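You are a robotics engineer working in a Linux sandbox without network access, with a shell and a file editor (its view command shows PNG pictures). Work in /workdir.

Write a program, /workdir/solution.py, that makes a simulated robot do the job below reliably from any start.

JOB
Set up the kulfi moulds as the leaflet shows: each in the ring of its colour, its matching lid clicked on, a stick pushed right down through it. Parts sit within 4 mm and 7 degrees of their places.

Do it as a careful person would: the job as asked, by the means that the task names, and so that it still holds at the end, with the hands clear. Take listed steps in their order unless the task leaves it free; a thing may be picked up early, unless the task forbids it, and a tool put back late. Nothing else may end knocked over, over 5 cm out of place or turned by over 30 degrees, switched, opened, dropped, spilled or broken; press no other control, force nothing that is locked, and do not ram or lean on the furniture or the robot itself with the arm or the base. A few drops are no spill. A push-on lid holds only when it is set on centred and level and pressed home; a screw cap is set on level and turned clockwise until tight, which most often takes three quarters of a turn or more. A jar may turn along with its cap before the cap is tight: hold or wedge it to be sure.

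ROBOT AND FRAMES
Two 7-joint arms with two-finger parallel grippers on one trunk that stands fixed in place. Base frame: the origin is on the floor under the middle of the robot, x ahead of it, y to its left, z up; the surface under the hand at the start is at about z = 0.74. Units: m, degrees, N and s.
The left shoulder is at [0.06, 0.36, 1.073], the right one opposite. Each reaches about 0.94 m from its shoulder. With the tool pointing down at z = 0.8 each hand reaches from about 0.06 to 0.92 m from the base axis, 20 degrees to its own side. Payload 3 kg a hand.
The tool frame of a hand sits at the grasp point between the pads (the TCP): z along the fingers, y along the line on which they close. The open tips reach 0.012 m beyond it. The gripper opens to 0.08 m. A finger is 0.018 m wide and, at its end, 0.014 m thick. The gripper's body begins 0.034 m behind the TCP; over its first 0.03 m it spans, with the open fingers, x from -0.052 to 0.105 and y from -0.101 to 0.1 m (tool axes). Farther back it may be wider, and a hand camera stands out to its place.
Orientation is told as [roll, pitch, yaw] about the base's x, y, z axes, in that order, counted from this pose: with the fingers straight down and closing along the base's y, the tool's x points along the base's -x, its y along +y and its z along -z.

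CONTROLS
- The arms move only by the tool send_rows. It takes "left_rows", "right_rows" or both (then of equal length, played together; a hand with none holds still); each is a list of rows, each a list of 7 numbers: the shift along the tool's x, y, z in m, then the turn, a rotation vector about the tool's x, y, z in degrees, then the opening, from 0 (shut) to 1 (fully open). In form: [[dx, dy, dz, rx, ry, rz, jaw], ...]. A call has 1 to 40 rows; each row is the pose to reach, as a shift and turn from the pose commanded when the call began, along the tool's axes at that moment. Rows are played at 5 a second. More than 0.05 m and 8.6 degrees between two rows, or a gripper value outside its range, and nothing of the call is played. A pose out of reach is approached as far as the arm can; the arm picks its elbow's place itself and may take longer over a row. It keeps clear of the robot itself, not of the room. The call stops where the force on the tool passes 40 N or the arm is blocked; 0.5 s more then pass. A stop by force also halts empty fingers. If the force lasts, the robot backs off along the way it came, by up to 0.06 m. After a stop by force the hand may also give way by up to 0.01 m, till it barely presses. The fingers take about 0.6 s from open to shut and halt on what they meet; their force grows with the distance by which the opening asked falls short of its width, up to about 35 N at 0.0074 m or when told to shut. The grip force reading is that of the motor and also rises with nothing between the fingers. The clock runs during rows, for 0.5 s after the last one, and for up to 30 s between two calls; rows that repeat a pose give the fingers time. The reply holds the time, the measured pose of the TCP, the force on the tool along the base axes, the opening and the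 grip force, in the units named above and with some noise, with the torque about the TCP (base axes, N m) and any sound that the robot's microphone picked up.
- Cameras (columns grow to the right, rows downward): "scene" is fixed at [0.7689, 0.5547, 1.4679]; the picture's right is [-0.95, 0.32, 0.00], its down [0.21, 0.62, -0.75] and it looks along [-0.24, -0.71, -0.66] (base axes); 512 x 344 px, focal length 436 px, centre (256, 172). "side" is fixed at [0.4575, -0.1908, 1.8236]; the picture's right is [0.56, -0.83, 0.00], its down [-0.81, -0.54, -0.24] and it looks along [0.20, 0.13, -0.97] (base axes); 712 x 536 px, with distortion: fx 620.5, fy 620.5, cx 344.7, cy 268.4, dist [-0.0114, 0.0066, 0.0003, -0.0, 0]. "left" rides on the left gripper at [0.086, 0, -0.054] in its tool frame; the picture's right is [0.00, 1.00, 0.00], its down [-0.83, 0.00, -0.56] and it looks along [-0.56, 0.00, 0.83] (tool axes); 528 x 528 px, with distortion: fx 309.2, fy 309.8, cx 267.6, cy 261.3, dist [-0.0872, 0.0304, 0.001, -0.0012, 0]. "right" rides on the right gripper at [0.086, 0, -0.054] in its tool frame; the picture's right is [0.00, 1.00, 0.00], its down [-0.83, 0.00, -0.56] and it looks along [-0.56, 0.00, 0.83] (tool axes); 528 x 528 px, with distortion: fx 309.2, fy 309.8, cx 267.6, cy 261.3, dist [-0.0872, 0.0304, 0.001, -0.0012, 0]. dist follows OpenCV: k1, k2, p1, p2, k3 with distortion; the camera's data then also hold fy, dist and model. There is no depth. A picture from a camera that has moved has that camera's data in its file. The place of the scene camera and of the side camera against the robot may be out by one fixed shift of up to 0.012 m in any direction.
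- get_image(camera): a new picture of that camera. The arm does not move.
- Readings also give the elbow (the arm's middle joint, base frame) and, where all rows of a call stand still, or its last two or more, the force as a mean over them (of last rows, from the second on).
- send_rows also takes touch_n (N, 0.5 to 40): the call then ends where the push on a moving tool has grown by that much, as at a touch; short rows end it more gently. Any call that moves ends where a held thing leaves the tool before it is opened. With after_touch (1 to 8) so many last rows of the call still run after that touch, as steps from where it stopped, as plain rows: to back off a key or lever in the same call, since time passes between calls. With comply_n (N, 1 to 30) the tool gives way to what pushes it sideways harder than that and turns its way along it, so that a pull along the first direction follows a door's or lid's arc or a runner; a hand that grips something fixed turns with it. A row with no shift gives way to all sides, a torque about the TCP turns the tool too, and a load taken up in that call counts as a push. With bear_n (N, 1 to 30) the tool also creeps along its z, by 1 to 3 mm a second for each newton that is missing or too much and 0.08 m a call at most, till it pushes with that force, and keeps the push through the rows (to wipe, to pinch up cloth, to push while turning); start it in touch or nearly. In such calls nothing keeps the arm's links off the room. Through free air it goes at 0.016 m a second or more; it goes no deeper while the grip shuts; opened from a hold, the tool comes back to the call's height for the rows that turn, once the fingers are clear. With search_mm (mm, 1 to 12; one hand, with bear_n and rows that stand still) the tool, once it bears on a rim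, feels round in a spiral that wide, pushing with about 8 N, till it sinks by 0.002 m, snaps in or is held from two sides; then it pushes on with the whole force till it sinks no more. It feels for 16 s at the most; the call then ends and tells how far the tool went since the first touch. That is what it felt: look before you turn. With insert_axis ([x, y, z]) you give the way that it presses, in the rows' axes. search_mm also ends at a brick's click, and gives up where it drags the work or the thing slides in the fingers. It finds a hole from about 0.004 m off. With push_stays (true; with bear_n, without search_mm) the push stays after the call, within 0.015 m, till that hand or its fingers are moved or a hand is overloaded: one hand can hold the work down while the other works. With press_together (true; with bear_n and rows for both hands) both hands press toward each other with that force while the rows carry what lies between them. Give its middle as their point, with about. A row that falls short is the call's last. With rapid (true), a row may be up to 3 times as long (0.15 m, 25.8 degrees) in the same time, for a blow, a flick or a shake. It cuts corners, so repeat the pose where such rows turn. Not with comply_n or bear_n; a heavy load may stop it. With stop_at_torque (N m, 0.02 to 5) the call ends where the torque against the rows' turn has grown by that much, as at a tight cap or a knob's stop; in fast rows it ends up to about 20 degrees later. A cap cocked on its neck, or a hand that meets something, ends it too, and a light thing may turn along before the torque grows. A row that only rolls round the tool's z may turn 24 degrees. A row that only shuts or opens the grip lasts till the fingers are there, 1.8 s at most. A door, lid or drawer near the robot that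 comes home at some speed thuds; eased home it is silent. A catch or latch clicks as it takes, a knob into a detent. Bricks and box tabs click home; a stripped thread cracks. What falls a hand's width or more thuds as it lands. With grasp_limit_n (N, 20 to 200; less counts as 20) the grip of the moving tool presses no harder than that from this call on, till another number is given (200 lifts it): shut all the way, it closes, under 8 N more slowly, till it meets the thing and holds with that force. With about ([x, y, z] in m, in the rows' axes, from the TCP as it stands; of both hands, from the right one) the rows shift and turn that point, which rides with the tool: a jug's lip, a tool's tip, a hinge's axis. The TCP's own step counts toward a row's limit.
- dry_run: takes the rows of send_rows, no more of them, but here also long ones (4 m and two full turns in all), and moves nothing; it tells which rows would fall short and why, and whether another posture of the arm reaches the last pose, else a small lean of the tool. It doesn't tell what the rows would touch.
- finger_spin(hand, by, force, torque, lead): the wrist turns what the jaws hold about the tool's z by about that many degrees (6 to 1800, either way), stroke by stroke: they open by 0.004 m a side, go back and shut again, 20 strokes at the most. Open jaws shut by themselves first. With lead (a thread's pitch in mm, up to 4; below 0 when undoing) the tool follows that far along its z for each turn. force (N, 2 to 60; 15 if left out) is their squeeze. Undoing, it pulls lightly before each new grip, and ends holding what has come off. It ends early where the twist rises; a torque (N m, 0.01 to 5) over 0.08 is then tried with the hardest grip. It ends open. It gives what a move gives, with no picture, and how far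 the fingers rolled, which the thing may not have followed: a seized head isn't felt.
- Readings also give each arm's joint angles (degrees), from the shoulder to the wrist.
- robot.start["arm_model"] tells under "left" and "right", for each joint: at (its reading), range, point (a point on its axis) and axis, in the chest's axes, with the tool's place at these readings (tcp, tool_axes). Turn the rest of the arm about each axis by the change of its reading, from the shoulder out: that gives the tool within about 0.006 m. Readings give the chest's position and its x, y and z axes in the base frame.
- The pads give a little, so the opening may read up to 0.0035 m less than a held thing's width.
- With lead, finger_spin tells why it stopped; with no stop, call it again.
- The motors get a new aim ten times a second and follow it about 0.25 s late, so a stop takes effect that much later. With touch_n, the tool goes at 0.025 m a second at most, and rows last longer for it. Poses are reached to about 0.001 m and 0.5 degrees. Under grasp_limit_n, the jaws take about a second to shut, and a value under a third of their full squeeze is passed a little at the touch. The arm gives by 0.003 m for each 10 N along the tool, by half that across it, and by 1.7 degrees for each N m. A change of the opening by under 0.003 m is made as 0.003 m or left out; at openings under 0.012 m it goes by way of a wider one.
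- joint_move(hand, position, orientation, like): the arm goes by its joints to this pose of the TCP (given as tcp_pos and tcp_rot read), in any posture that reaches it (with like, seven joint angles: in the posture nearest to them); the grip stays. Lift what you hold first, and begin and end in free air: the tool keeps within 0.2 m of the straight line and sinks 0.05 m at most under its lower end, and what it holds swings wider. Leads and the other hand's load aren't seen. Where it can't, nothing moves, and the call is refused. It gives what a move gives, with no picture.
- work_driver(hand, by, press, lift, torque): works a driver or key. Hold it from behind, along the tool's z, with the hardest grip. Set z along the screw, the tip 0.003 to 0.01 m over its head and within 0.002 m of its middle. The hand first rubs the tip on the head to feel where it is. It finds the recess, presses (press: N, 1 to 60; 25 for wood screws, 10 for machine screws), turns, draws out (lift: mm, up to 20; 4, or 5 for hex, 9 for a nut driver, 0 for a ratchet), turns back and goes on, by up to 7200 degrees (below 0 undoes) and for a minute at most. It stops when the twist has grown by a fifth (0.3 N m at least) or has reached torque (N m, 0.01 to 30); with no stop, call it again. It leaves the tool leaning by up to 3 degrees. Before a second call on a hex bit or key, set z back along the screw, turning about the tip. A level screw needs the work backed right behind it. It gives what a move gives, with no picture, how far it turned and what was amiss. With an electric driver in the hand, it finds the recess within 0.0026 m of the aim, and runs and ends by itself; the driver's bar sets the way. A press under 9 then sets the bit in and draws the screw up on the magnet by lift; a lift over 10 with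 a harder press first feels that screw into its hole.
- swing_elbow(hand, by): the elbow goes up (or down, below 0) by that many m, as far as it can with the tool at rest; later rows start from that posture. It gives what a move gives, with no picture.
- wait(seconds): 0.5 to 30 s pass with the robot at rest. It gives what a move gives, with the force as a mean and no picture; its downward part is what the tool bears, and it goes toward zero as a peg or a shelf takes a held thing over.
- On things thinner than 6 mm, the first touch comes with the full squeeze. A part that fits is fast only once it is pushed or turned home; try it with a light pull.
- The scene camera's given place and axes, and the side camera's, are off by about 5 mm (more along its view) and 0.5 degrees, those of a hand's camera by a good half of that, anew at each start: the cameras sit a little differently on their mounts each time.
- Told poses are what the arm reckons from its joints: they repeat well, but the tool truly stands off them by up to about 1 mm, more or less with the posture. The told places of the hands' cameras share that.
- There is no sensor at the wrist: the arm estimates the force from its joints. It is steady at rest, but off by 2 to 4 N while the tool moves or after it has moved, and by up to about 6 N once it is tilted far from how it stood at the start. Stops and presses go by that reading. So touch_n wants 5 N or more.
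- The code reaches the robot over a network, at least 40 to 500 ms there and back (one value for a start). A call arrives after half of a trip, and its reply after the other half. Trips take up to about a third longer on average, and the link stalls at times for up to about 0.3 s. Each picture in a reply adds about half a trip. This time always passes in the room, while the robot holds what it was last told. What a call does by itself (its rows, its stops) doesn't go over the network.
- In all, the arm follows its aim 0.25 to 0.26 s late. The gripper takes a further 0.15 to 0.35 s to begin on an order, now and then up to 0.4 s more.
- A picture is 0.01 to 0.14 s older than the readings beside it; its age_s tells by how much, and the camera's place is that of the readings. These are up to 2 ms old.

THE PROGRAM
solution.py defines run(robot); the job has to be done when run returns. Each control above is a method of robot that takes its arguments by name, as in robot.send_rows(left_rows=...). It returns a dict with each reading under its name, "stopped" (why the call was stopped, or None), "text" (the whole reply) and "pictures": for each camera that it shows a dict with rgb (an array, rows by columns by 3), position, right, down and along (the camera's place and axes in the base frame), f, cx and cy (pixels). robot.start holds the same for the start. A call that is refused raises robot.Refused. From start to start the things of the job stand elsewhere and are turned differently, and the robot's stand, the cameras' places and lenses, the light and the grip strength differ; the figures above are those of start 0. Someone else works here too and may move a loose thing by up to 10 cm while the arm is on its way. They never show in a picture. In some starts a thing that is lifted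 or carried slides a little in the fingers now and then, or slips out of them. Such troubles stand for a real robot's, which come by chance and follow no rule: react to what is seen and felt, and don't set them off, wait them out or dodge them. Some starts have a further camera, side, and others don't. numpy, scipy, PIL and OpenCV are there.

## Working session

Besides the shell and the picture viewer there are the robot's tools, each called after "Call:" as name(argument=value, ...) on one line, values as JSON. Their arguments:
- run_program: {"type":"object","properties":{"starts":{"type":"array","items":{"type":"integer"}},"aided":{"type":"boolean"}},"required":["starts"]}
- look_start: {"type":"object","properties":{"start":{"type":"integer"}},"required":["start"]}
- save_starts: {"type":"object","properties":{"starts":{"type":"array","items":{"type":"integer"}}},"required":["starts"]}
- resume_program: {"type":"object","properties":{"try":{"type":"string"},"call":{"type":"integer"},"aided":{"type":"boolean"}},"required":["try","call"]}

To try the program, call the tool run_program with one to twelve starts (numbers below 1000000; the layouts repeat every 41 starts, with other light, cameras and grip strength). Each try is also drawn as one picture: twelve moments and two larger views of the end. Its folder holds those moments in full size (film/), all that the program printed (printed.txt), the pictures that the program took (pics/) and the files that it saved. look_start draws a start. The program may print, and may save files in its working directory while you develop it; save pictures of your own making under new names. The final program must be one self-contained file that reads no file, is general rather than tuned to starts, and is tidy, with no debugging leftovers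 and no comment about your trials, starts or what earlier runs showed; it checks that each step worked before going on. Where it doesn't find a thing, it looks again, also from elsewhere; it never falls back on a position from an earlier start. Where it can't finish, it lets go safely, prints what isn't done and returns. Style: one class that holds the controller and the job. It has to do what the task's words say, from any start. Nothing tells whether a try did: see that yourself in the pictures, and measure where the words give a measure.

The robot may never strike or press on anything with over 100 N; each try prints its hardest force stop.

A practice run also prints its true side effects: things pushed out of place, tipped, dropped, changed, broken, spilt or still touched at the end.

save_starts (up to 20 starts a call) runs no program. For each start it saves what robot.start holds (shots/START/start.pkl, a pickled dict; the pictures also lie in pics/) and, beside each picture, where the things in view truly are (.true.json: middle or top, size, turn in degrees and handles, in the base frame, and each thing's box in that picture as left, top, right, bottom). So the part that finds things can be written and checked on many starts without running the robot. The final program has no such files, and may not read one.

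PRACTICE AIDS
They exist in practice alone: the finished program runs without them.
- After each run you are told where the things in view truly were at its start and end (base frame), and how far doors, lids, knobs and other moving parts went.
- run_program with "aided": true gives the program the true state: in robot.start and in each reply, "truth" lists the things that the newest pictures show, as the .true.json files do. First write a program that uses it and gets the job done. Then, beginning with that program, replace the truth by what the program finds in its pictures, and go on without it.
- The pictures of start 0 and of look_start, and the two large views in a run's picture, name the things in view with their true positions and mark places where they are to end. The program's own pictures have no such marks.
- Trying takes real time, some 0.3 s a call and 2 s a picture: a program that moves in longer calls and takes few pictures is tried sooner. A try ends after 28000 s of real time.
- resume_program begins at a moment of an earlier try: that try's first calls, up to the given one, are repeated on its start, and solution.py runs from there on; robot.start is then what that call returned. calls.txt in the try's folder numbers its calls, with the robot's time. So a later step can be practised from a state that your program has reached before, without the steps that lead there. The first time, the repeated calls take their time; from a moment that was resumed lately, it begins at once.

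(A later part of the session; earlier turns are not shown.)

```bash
                                for pose in batch], grasp_limit_n=self.arms[hand].squeeze, **options):
                raise RuntimeError("the arm was stopped on its way")
        miss = self.pose(hand) - way[-1]
        if np.linalg.norm(miss[:3]) > 0.005 or np.abs(miss[3:]).max() > 3.0:
            raise RuntimeError("the arm fell short")

    def shift(self, hand, vector, step=0.005, **options):
        """Shifts the commanded pose without turning it, and tells whether that was stopped."""
        count = int(np.clip(np.ceil(np.linalg.norm(vector) / step), 1, 38))
        local = self.measured(hand)[1].T @ vector
        shares = np.minimum(np.arange(1, count + 3) / count, 1.0)
        return self.send(hand, [[*(share * local), 0.0, 0.0, 0.0] for share in shares], **options)

    def travel(self, hand, goal):
        """Goes up, across and down to a pose, with the other hand out of the way."""
        self.park(other_hand(hand))
        self.go_over(hand, goal)

    def park(self, hand):
        """Takes a hand to its own side, and brings back an elbow that has drifted sideways."""
        arm = self.arms[hand]
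        if arm.parked:
            return
        self.go_over(hand, np.array([0.40, 0.45 * arm.side, 1.05, 0.0, 0.0]))
        arm.parked = True
        for _ in range(3):
            if abs(self.reading[hand + "_joint angles"][2]) > 20.0:
                self.reading = self.robot.swing_elbow(hand=hand, by=0.1)

    def go_over(self, hand, goal):
        self.arms[hand].parked = False
        start = self.pose(hand)
        change = goal - start
        count = int(np.ceil(max(np.linalg.norm(change[:2]) / 0.032, np.linalg.norm(change[3:]) / 7.5, 1.0)))
        way = np.linspace(start, goal, count + 1)
        height = max(self.clear_height(hand, pose) for pose in way)
        way[:, 2] = np.linspace(max(start[2], height), max(goal[2], height), count + 1)
        if way[0, 2] > start[2] + 0.004:
            self.follow(hand, [self.within_reach(hand, way[0])], step=0.025)
        self.follow(hand, [self.within_reach(hand, pose) for pose in way[1:]])
        if way[-1, 2] > goal[2] + 0.001:
            self.follow(hand, [self.within_reach(hand, goal)], step=0.025)

    def grip(self, part, grasp):
        """Shuts the fingers on a part, which lines up with them, and checks that they hold it."""
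        hand, arm, hold = grasp.hand, self.arms[grasp.hand], grasp.hold
        arm.opening, arm.squeeze = 0.0, SHAPES[part.kind].squeeze
        for _ in range(3):
            self.send(hand, np.zeros((5, 6)), grasp_limit_n=arm.squeeze)
            if self.reading[hand + "_grasp_force"] > 14.0:
                break
        if abs(self.reading[hand + "_grip_width"] - hold.width) > min(0.005, 0.5 * hold.width):
            self.release(hand, hold.opening)
            self.shift(hand, LOW_HOVER * way_out(part, grasp), step=0.01)
            raise RuntimeError(f"the fingers did not close on the {part.name}")
        position, axes = self.measured(hand)
        covered = (position - part.foot) @ part.axis
        nearest, axis = np.array([part.foot + covered * part.axis - position, part.axis]) @ axes * [1.0, 0.0, 1.0]
        arm.held, arm.grasp, arm.grip = part, grasp, (nearest - covered * unit(axis), unit(axis))
        part.state = "held"

    def release(self, hand, opening):
        arm = self.arms[hand]
        if arm.held:
            arm.held.state, arm.held = "loose", None
        arm.opening = opening
        for _ in range(3):
            self.send(hand, np.zeros((3, 6)))
            if self.reading[hand + "_grip_width"] > opening - 0.002:
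                return

    def unload(self, hand, slack):
        """Eases off till the tool barely presses."""
        for _ in range(4):
            excess = self.push(hand) - slack - 2.0
            if excess < 2.0:
                return
            self.shift(hand, ARM_GIVE * excess * UP, step=0.004)

    # ---------------------------------------------------------------- planning

    def stretch(self, hand, pose):
        """How far a pose takes the wrist from the shoulder, less the arm's full span."""
        arm, along = self.arms[hand], tool_axes(pose)[:, 2]
        reach = pose[:3] - arm.length * along - arm.shoulder
        return np.linalg.norm(reach - arm.offset * unit(reach - (reach @ along) * along)) - arm.span

    def within_reach(self, hand, pose):
        """The pose, drawn toward the shoulder as far as needed."""
        inward = unit((self.arms[hand].shoulder - pose[:3]) * [1.0, 1.0, 0.0])
        for _ in range(3):
            pose = shifted(pose, inward * max(self.stretch(hand, pose) + SPARE_REACH, 0.0))
        return pose

    def facing(self, hand, point):
        """The yaw from a shoulder to a point."""
        return bearing(point[:2] - self.arms[hand].shoulder[:2])

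    def obstacles(self, parts):
        """Some parts, the fixtures and the rack as columns."""
        rack = [] if self.rack is None else [[*self.rack, *RACK_HALF_SIZE, 0.0, PLATE]]
        return [column(part) for part in parts] + self.fixtures + rack + [[0.0, 0.0, 0.0, 2.0, 2.0, 0.0, 0.0]]

    def neighbours(self, part):
        """The other parts that stand or lie somewhere."""
        return [other for other in self.in_state("loose", "set") if other.name != part.name]

    def clear_height(self, hand, pose):
        """The least height at which the hand and its load pass safely over all beneath a pose."""
        arm = self.arms[hand]
        points = pose[:3] + hand_points(round(max(arm.opening, self.reading[hand + "_grip_width"]), 2)) @ tool_axes(pose).T
        if arm.held:
            load = pose[:3] + np.vstack(solid_points(arm.held.kind, *arm.grip, 12)) @ tool_axes(pose).T
            points = np.vstack([points, load - 0.5 * SHAPES[arm.held.kind].top.depths[0] * UP])
        beside, above = column_offsets(points, self.obstacles(self.in_state("loose", "set")))
        over_moulds = points[:, 2].min() - BOARD - SHAPES["mould"].length
        return pose[2] + TRAVEL_GAP - min(above[beside < TRAVEL_GAP].min(), over_moulds)

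    def pose_cost(self, hand, pose, opening, rise, parts, movable=()):
        """How awkward a working pose among some parts is, to be reached by the way rise.

        Also returns those of the movable parts that would have to make room first.
        """
        arm = self.arms[hand]
        spare = -max(self.stretch(hand, pose), self.stretch(hand, shifted(pose, rise)))
        roll = arm.side * (pose[3] - self.facing(hand, pose))
        margin = 12.0 + 1.2 * abs(pose[4] * np.sin(np.radians(roll)))
        if spare < SPARE_REACH or not arm.roll_range[0] + margin < roll < arm.roll_range[1] - margin:
            return np.inf, []
        beside, above = column_offsets(pose[:3] + hand_points(opening) @ tool_axes(pose).T, self.obstacles(parts))
        gaps = np.hypot(np.maximum(beside, 0.0), np.maximum(above, 0.0)).min(axis=0)
        blocking = [k for k, part in enumerate(parts) if gaps[k] < 0.0035 and part.name in movable]
        gap = np.delete(gaps, blocking).min()
        if gap < 0.002:
            return np.inf, []
        return ((0.012 / min(gap, 0.016)) ** 2 + max(0.0, 0.035 - spare) / 0.01 + abs(roll) / 120.0
                + DETOUR_COST * len(blocking), [parts[k] for k in blocking])

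    def grasp_cost(self, part, grasp, movable=()):
        return self.pose_cost(grasp.hand, grasp_pose(part, grasp), grasp.hold.opening,
                              HOVER * way_out(part, grasp), self.neighbours(part), movable)

    def best_placing(self, hand, part, grip):
        """The cost and yaw of the easiest way to set a gripped part in its place."""
        shape = SHAPES[part.kind]
        parts = [other for other in self.neighbours(part) if other.state != "set" or other.ring != part.ring]
        return min((self.pose_cost(hand, holding_pose(grip, self.seat(part), yaw), shape.top.release,
                                   shape.rise * UP, parts)[0] + abs(yaw - self.arms[hand].yaw) / 240.0, yaw)
                   for yaw in YAWS)

    def grasps(self, part):
        """The ways to take a part, each with a cost for how it lies in the fingers then."""
        shape, upright = SHAPES[part.kind], lean(part.axis) < 20.0
        holds = [(shape.top, shape.top.depths[0])] + [(shape.base, depth) for depth in shape.base.depths if not upright]
        ends = [part, reversed_part(part)] if part.kind == "stick" and not upright else [part]
        yaws = YAWS if upright else YAWS + bearing(part.axis) % 10.0
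        for (hold, depth), end, yaw, tilt in itertools.product(holds, ends, yaws, TILTS):
            axis = end.axis @ tool_axes([0.0, 0.0, 0.0, yaw, tilt])
            twist, grasp = np.degrees(np.arcsin(abs(axis[1]))), SimpleNamespace(
                hold=hold, depth=depth, yaw=yaw, tilt=tilt, pitch=pitch(axis), reverse=end is not part)
            cost = abs(tilt) / 8.0 + (twist / 15.0) ** 2
            if hold is shape.top:
                fits = twist < 12.0 and abs(grasp.pitch) < 30.0
                cost += 2.0 * np.sin(np.radians(yaw - self.holder_yaw)) ** 4 * (part.kind == "stick")
            else:
                fits = twist < 35.0 and tilt < 15.0 and abs(grasp.pitch) > 56.0 and clears_palm(end, grasp)
                cost += HAND_OVER_COST + DETOUR_COST * (grasp.pitch < 0.0) + 0.7 * hold.depths.index(depth)
            if fits:
                for hand, arm in self.arms.items():
                    yield changed(grasp, hand=hand, cost=cost + 0.7 * arm.parked + abs(yaw - arm.yaw) / 240.0)

    def plan(self, part, movable):
        """Chooses the grasp that makes taking and setting a part easiest, and names what is in its way."""
        @functools.lru_cache(maxsize=None)
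        def placing(hand, angle):
            return min(self.best_placing(hand, part, top_grip(part.kind, angle))[0], DETOUR_COST)

        best, least = None, np.inf
        for grasp in sorted(self.grasps(part), key=lambda grasp: grasp.cost):
            if grasp.cost + 1.0 > least:
                break
            cost, blockers = self.grasp_cost(reversed_part(part) if grasp.reverse else part, grasp, movable)
            cost += grasp.cost
            if cost < least and grasp.hold is SHAPES[part.kind].top:
                cost += placing(grasp.hand, round(grasp.pitch / 3.5) * 3.5)
            if cost < least:
                best, least = changed(grasp, blockers=blockers), cost
        if best is None:
            raise RuntimeError(f"no hand can get at the {part.name}")
        return best
E
python3 - <<'E'
s=open('/workdir/src/a_head.py').read()
s=s.replace('''def column_offsets(points, columns):''','''def finger_lead(axis):
    """How far the fingertips reach from the TCP along an axis that is given in the tool frame."""
    return FINGERTIP * abs(axis[2]) + 0.009 * abs(axis[0])


def grasp_pose(part, grasp):
    """The pose in which the fingers cover a part to the grasp's depth, clear of what it lies on."""
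    shape, pose = SHAPES[part.kind], np.array([0.0, 0.0, 0.0, grasp.yaw, grasp.tilt])
    lead = finger_lead(part.axis @ tool_axes(pose))
    if grasp.hold is shape.top:
        return shifted(pose, part.foot + (shape.length - grasp.depth + lead) * part.axis)
    pose[:3] = part.foot + (grasp.depth - lead) * part.axis + 0.004 * (UP - part.axis[2] * part.axis)
    pose[2] = max(pose[2], lowest(part) + finger_lead(UP @ tool_axes(pose)))
    return pose


def way_out(part, grasp):
    """The direction from which the fingers come at a part."""
    return part.axis if grasp.hold is SHAPES[part.kind].top else UP


def clears_palm(part, grasp):
    pose = grasp_pose(part, grasp)
    return ((np.vstack(solids(part, 8)) - pose[:3]) @ tool_axes(pose)[:, 2]).min() > -0.028


def top_grip(kind, angle):
    """The foot and axis, in the tool frame, of a part held by its top end at a pitch."""
    shape, axis = SHAPES[kind], UP @ tool_axes([0.0, 0.0, 0.0, 0.0, angle])
    return -(shape.length - shape.top.depths[0] + finger_lead(axis)) * axis, axis


def holding_pose(grip, foot, yaw):
    """The pose that holds a gripped part upright with its foot at a place."""
    pose = np.array([0.0, 0.0, 0.0, yaw, pitch(grip[1])])
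    return shifted(pose, foot - tool_axes(pose) @ grip[0])


def column(part):
    """The rounded upright box that encloses a part."""
    shape = SHAPES[part.kind]
    half = part.axis * shape.length / 2.0
    top = middle(part)[2] + abs(half[2]) + shape.radius * np.linalg.norm(part.axis[:2])
    return [*middle(part)[:2], bearing(half), np.linalg.norm(half[:2]), 0.0, shape.radius, top]


def column_offsets(points, columns):''')
open('/workdir/src/a_head.py','w').write(s)
E
cat > src/d_job.py <<'E'

    # ---------------------------------------------------------------- finding things

    def look_at(self, hand, point, yaw, tilt=-12.0, height=0.30):
        """Takes a picture with the point in the clear part of the hand camera's view."""
        pose = np.array([point[0], point[1], BOARD + height, yaw, tilt])
        pose[:3] -= heading(yaw) * (height * np.tan(np.radians(20.0 + tilt)) - 0.086)
        if not self.arms[hand].held:
            self.arms[hand].opening = FULL_OPENING
        self.travel(hand, pose)
        return self.look(hand)

    def look_round(self, hand, point, turn=0.0):
        """Takes pictures of a place from three sides."""
        facing, side = self.facing(hand, point) + turn, self.arms[hand].side
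        stops = [(facing + side * yaw, height) for yaw, height in ((-100.0, 0.19), (-20.0, 0.23), (60.0, 0.19))]
        if abs(stops[0][0] - self.arms[hand].yaw) > abs(stops[-1][0] - self.arms[hand].yaw):
            stops.reverse()
        return [self.look_at(hand, point, yaw, 0.0, height) for yaw, height in stops]

    def nearer_hand(self, point):
        return min(HANDS, key=lambda hand: np.linalg.norm(point[:2] - self.arms[hand].shoulder[:2])
                   + 0.08 * self.arms[hand].parked + 0.3 * bool(self.arms[hand].held))

    def find_rack(self, views):
        """Seeks the rack in the given views, and then from above several places."""
        places = [np.array([0.68, y]) for y in (0.0, -0.25, 0.25, -0.45, 0.45)]
        while not self.spot_rack(views):
            if not places:
                raise RuntimeError("the rack was not found")
            views = [self.look_at(self.nearer_hand(places[0]), places.pop(0), 0.0)]

    def measure_rack(self, hand, camera_error=None):
        """Measures the rack from three sides; given a camera error, refines that too."""
        for turn in (0.0, 20.0, -20.0):
            views = self.look_round(hand, self.rack, turn)
            if self.fit_rack([without(view, self.in_state("held", "set")) for view in views],
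                             (12, 8, 4, 3, 2, 2), camera_error):
                for view in views:
                    view.position, view.axes = self.true_camera(view, self.arms[hand].camera_error)
                return views
            self.find_rack(views)
        raise RuntimeError("the rack's rings could not be made out")

    def survey(self):
        """Finds the rack and all parts, and how both hand cameras really sit."""
        self.find_rack([self.make_view(hand, self.robot.start["pictures"][hand]) for hand in HANDS])
        self.parts = [SimpleNamespace(name=f"{colour} ring's {kind}", kind=kind, ring=ring, state="lost", setbacks=0,
                                      colour="bamboo" if kind == "stick" else colour, foot=None, axis=UP)
                      for kind in SHAPES for ring, colour in enumerate(self.order)]
        views = []
        for hand in reversed(HANDS):
            views += self.measure_rack(hand, self.arms[hand].camera_error)
            views += [self.look_at(hand, self.rack[:2] + [ahead, 0.22 * self.arms[hand].side], 0.0)
                      for ahead in (0.12, -0.01)]
        self.note_sticks(views)
        for part in self.parts * 2:
            if part.kind != "stick" and part.state == "lost":
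                self.locate_standing(views, part)

    def note_sticks(self, views):
        """Hands the standing sticks that are not known yet to the rings that need one."""
        known = [part for part in self.in_state("loose") if part.kind == "stick"]
        found = sorted((stick for stick in self.spot_standing_sticks(views) if all(
            np.linalg.norm(middle(stick) - middle(part)) > 0.015 for part in known)), key=lambda stick: stick.foot[1])
        for part, stick in zip([part for part in self.in_state("lost") if part.kind == "stick"], found):
            self.note(part, stick, 0.0)
        found = sorted(found + known, key=lambda stick: stick.foot[1])
        if len(found) > 3 and not self.fixtures:
            first, last = found[0].foot, found[-1].foot
            self.holder_yaw = yaw = bearing(last - first) - 90.0
            centre = (first + last) / 2.0
            self.fixtures = [[*centre[:2], yaw, 0.014, 0.12, 0.0, BOARD + HOLDER_HEIGHT]] + [
                [*(centre + (0.185 + 0.024 * step) * heading(yaw))[:2], yaw, 0.1, 0.22, 0.0,
                 TABLE + 0.04 * (step + 1)] for step in range(7)]

    def search(self, part):
        """Looks for a lost part: where it was last, and then all over the table."""
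        last = self.rack[:2] if part.foot is None else middle(part)[:2]
        places = sorted((self.rack[:2] + offset for offset in SEARCH_OFFSETS), key=lambda xy: np.linalg.norm(xy - last))
        for place in [last] + places:
            views = self.look_round(self.nearer_hand(place), place, 20.0 * (part.setbacks % 3 - 1))
            if part.kind == "stick":
                self.note_sticks(views)
            if part.state != "lost" or self.locate_tumbled(views, part, place):
                if np.linalg.norm(middle(part)[:2] - place) > 0.08:
                    place = middle(part)[:2]
                    self.locate_tumbled(self.look_round(self.nearer_hand(place), place), part, place)
                return
        part.setbacks += 2
        raise RuntimeError(f"the {part.name} was not found")

    def refresh(self, view, centre):
        """Checks the standing moulds and lids round a place against a view, and follows moved ones."""
        for part in self.in_state("loose"):
            if part.kind != "stick" and lean(part.axis) < 8.0 and np.linalg.norm(part.foot[:2] - centre[:2]) < 0.2:
                score, share = likeness(self.unexplained(view, part), part)
                if share > 0.6 and score < 0.45 and not self.locate_standing([view], part, 0.14) and score < 0.15:
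                    part.state = "lost"

    def sight(self, hand, part):
        """Looks at a part from the hand that is about to take it; true if it is still where it was."""
        view, before = self.look(hand), middle(part)
        if part.state == "loose":
            self.refresh(view, before)
        if part.state != "lost":
            reaches = (16, 8, 4, 2, 2) if part.state == "held" else (8, 4, 2, 2)
            if not self.note(part, fit_loose([self.unblocked(view, part)], part, 0.004, reaches), 0.4):
                if part.state == "held":
                    raise RuntimeError(f"the {part.name} could not be made out in the other hand")
                part.state = "lost"
        return part.state != "lost" and np.linalg.norm(middle(part) - before) < 0.012

    # ---------------------------------------------------------------- taking a part

    def fetch(self, part, waiting=()):
        """Takes a part and lifts it, after putting aside what is in the way."""
        movable = [other.name for other in self.neighbours(part)
                   if other.state == "loose" and other.kind != "stick" and other.name not in waiting]
        for _ in range(8):
            if part.state == "lost":
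                self.search(part)
                return
            grasp = self.plan(part, movable)
            if grasp.blockers:
                self.fetch(grasp.blockers[0], [*waiting, part.name])
                self.put_aside()
                continue
            if grasp.reverse:
                part.foot, part.axis = reversed_part(part).foot, -part.axis
            self.park(other_hand(grasp.hand))
            if self.take(part, grasp):
                self.shift(grasp.hand, (0.04 if part.kind == "stick" else 0.015) * way_out(part, grasp), step=0.008)
                return
        raise RuntimeError(f"the {part.name} could not be approached")

    def take(self, part, grasp):
        """Brings the fingers round a part, looking twice on the way, and grips; false if things have changed."""
        hand = grasp.hand

        def clear():
            return self.sight(hand, part) and self.grasp_cost(part, grasp)[0] < np.inf

        def hovering(distance):
            return shifted(grasp_pose(part, grasp), distance * way_out(part, grasp))

        self.arms[hand].opening = grasp.hold.opening
        self.go_over(hand, hovering(HOVER))
        if not clear():
            return False
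        self.follow(hand, [hovering(LOW_HOVER)], step=0.015)
        if not clear():
            return False
        flat = grasp.hold is SHAPES["stick"].base
        goal, slack = hovering(-0.003 if flat else 0.0)[:3], self.push(hand)
        if self.shift(hand, goal - self.measured(hand)[0], step=0.004, touch_n=7.0):
            if np.linalg.norm(goal - self.measured(hand)[0]) > 0.006:
                self.shift(hand, LOW_HOVER * way_out(part, grasp), step=0.01)
                raise RuntimeError(f"the hand met something on its way to the {part.name}")
            self.unload(hand, slack)
        self.grip(part, grasp)
        return True

    def holder(self):
        """The hand that holds a part, if any."""
        return next((hand for hand in HANDS if self.arms[hand].held), None)

    def hand_over(self):
        """Passes a part that is held by its base to the other hand, which takes it by its top end."""
        giver, taker = self.holder(), other_hand(self.holder())
        arm = self.arms[giver]
        part, top, held_at = arm.held, SHAPES[arm.held.kind].top, pitch(arm.grip[1])
        wanted = min(TILTS, key=lambda angle: self.best_placing(taker, part, top_grip(part.kind, angle))[0]
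                     + abs(angle) / 8.0 + max(0.0, 84.0 - held_at - angle, held_at + angle - 170.0))
        tilt = np.clip((held_at + wanted) / 2.0, 42.0, 85.0)
        self.travel(giver, np.array([*MEETING_POINT, -90.0 * arm.side, tilt]))
        grasp = SimpleNamespace(hand=taker, hold=top, depth=top.depths[0], yaw=90.0 * arm.side, tilt=tilt)
        if not self.take(part, grasp):
            raise RuntimeError(f"the {part.name} has shifted in the fingers")
        arm.held = None
        self.release(giver, arm.grasp.hold.opening)
        self.shift(giver, -0.08 * self.measured(giver)[1][:, 2], step=0.01)
        self.park(giver)

    def put_aside(self):
        """Sets the held part, if any, down on a free spot of the table before the board."""
        hand = self.holder()
        if hand is None:
            return
        arm, part = self.arms[hand], self.arms[hand].held
        others = [middle(other)[:2] for other in self.neighbours(part)]
        spot = min((self.rack[:2] + [-0.19, y] for y in np.arange(-0.36, 0.37, 0.03)),
                   key=lambda xy: abs(xy[1] - 0.12 * arm.side)
                   + 10.0 * max([0.14 - np.linalg.norm(xy - other) for other in others] + [0.0]))
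        tilt = pitch(arm.grip[1]) if arm.grasp.hold is SHAPES[part.kind].top else arm.grasp.tilt
        pose = np.array([*spot, TABLE + 0.035, self.facing(hand, spot) - 90.0 * arm.side, tilt])
        load = changed(part, foot=tool_axes(pose) @ arm.grip[0], axis=tool_axes(pose) @ arm.grip[1])
        self.travel(hand, shifted(pose, -np.append(middle(load)[:2], lowest(load))))
        slack = self.push(hand)
        self.shift(hand, -0.04 * UP, step=0.004, touch_n=6.0)
        self.unload(hand, slack)
        self.release(hand, arm.grasp.hold.opening)
        self.shift(hand, 0.07 * UP, step=0.015)
        self.sight(hand, part)

    # ---------------------------------------------------------------- setting a part

    def beneath(self, part):
        """The part that this one goes onto or into, if any."""
        index = [other.name for other in self.parts].index(part.name) - len(self.order)
        return self.parts[index] if index >= 0 else None

    def entry(self, part):
        """The middle of the opening at which a part's foot enters."""
        base = self.beneath(part)
        if base is None:
            return self.ring_centres(self.rack)[part.ring]
        return base.foot + SHAPES[base.kind].length * base.axis

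    def feel_grip(self, hand, view, near):
        """Measures how the held part sits between the fingers.

        A stick's tip only stands out well enough to be used when it is near its opening.
        """
        arm, part = self.arms[hand], self.arms[hand].held
        across, closing, along = view.tool.T
        if part.kind == "stick":
            starts, play = [stick_slide(view, part)], (0.0003, 0.04 if near else 0.002)
        else:
            starts, play = np.arange(0.0, arm.grasp.depth, 0.007), (0.003, 0.04)
        fits = [fit_part([view], changed(part, foot=part.foot - slide * part.axis),
                         [0.001 * across, 0.0005 * closing, play[0] * along],
                         [play[1] * closing, 0.005 * across], view.tcp, (12, 8, 4, 2, 2)) for slide in starts]
        fitted = max(fits, key=lambda fit: fit.support)
        if fitted.support < 0.35:
            raise RuntimeError(f"the {part.name} could not be made out in the fingers")
        arm.grip = ((fitted.foot - view.tcp) @ view.tool, fitted.axis @ view.tool)
        self.carry_along(hand, view.tcp, view.tool)

    def fit_seated(self, views, part):
        """Fits a part that stands in the rack, where it can only lean a little."""
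        above = self.entry(part)[2] + 0.003 if part.kind == "stick" else PLATE + 0.012
        return fit_part([self.unblocked(view, part) for view in views], part, np.diag([0.001, 0.001, 0.0004]),
                        0.02 * np.eye(3)[:2], self.ring_centres(self.rack)[part.ring], (6, 4, 2, 2), above)

    def sight_entry(self, view, part):
        """Measures the opening for a held part; false if it is not where it was."""
        base = self.beneath(part)
        if base is None:
            return self.fit_rack([without(view, self.in_state("held", "set"))], (8, 4, 2, 2))
        return self.note(base, self.fit_seated([view], base), 0.4)

    def line_up(self, hand, part, yaw):
        """Brings the held part upright just over its opening."""
        arm = self.arms[hand]
        self.travel(hand, holding_pose(arm.grip, self.entry(part) + SHAPES[part.kind].hover * UP, yaw))
        view = self.look(hand)
        self.feel_grip(hand, view, near=False)
        if not self.sight_entry(view, part):
            self.inspect()
            raise RuntimeError(f"the place for the {part.name} was not as expected")
        for _ in range(4):
            self.follow(hand, [holding_pose(arm.grip, self.entry(part) + 0.007 * UP, yaw)], step=0.015)
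            self.feel_grip(hand, self.look(hand), near=True)
            offset = (self.entry(part) - part.foot) * [1.0, 1.0, 0.0]
            if np.linalg.norm(offset) < 0.002 and lean(part.axis) < 1.5:
                if np.linalg.norm(offset) > 0.0004:
                    self.shift(hand, offset)
                return
        raise RuntimeError(f"the {part.name} could not be lined up")

    def snapped(self):
        return "snap" in self.reading.get("heard", "")

    def bear_down(self, hand, part, home, slack):
        """Presses step by step till a lid snaps or a stick stands on the bottom, with the tool at the height home."""
        for _ in range(14):
            if part.kind == "lid" and self.snapped():
                break
            height, force = self.height(hand), self.push(hand)
            stopped = self.shift(hand, -np.clip(height - home - 0.002, 0.003, 0.045) * UP,
                                 step=0.001 if part.kind == "lid" else 0.004)
            stalled = height - self.height(hand) < 0.0008 and self.push(hand) > force + 2.0
            if stopped or self.push(hand) - slack > 31.0 or part.kind == "stick" and stalled and height < home + 0.003:
                break
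        snapped, left = self.snapped(), self.height(hand) - home
        self.unload(hand, slack)
        if part.kind == "stick":
            return abs(left) < 0.003
        return snapped or part.state != "held" and abs(left) < 0.0017

    def install(self, hand, part, yaw):
        """Sets the held part in its place, presses it home and lets go."""
        shape = SHAPES[part.kind]
        self.line_up(hand, part, yaw)
        slack = self.push(hand)
        self.shift(hand, (shape.entered - 0.008 - part.foot[2]) * UP, step=0.004, touch_n=6.0)
        if part.foot[2] > shape.entered and not self.snapped():
            self.shift(hand, (self.entry(part)[2] + 0.012 - part.foot[2]) * UP)
            raise RuntimeError(f"the {part.name} did not enter")
        home = part.kind == "mould" or self.bear_down(hand, part, self.height(hand) + shape.seat - part.foot[2], slack)
        self.release(hand, shape.top.release)
        self.confirm(hand, part, home)

    def is_entered(self, part):
        """Whether a part stands upright in its own opening."""
        return (np.linalg.norm(part.foot[:2] - self.seat(part)[:2]) < 0.005 and lean(part.axis) < 8.0
                and part.foot[2] < SHAPES[part.kind].entered + 0.004)

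    def press_home(self, part):
        """Presses on the top of a lid or stick that is in its opening, with the fingers shut."""
        top, length = part.foot + SHAPES[part.kind].length * part.axis, SHAPES[part.kind].length
        parts = [other for other in self.neighbours(part) if other.ring != part.ring]
        poses = [np.array([*(top + FINGERTIP * UP + 0.004 * heading(yaw) * (part.kind == "stick")), yaw, 0.0])
                 for yaw in YAWS]
        hand, pose = min(itertools.product(HANDS, poses),
                         key=lambda way: self.pose_cost(*way, 0.0, 0.07 * UP, parts)[0] + 0.7 * self.arms[way[0]].parked)
        self.arms[hand].opening = 0.0
        self.travel(hand, shifted(pose, 0.03 * UP))
        home, slack = self.seat(part)[2] + length + FINGERTIP, self.push(hand)
        self.shift(hand, (home - 0.004 - self.height(hand)) * UP, step=0.004, touch_n=6.0)
        home = self.bear_down(hand, part, home, slack)
        self.shift(hand, 0.02 * UP, step=0.01)
        self.arms[hand].opening = SHAPES[part.kind].top.opening
        self.confirm(hand, part, home)

    def confirm(self, hand, part, home):
        """Lifts the hand, and looks whether a part that was pressed home stays in its place."""
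        self.shift(hand, 0.07 * UP, step=0.015)
        if not home:
            raise RuntimeError(f"the {part.name} did not go home")
        if not self.sits([self.look(hand)], part):
            raise RuntimeError(f"the {part.name} was not seen in its place")

    def sits(self, views, part):
        """Whether the views show a part in its place; it counts as set if so, and else as lost."""
        fitted = self.fit_seated(views, changed(part, foot=self.seat(part), axis=UP))
        offset = middle(fitted) - self.seat(part) - SHAPES[part.kind].length / 2.0 * UP
        good = np.linalg.norm(offset) < 0.004 and lean(fitted.axis) < 7.0 and self.note(part, fitted, 0.35)
        part.state = "set" if good else "lost"
        return good

    # ---------------------------------------------------------------- the job

    def inspect(self):
        """Measures the rack anew, and checks the topmost part that was set in each ring."""
        views = self.measure_rack(self.nearer_hand(self.rack))
        for part in self.in_state("set"):
            part.foot = self.seat(part)
        for ring in range(len(self.order)):
            for part in reversed(self.in_state("set")):
                if part.ring == ring and self.sits(views, part):
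                    break

    def advance(self, part):
        """Takes the next step that brings a part nearer to its place."""
        hand = self.holder()
        if hand and (self.arms[hand].held is not part or part.setbacks > self.arms[hand].grasp.setbacks + 1):
            self.put_aside()
        elif part.state == "lost":
            self.search(part)
        elif part.state == "loose" and self.is_entered(part):
            ...
        elif part.state == "loose":
            self.fetch(part)

    def run(self):
        pass


def run(robot):
    KulfiJob(robot).run()
E
```

```text
(no output)
```

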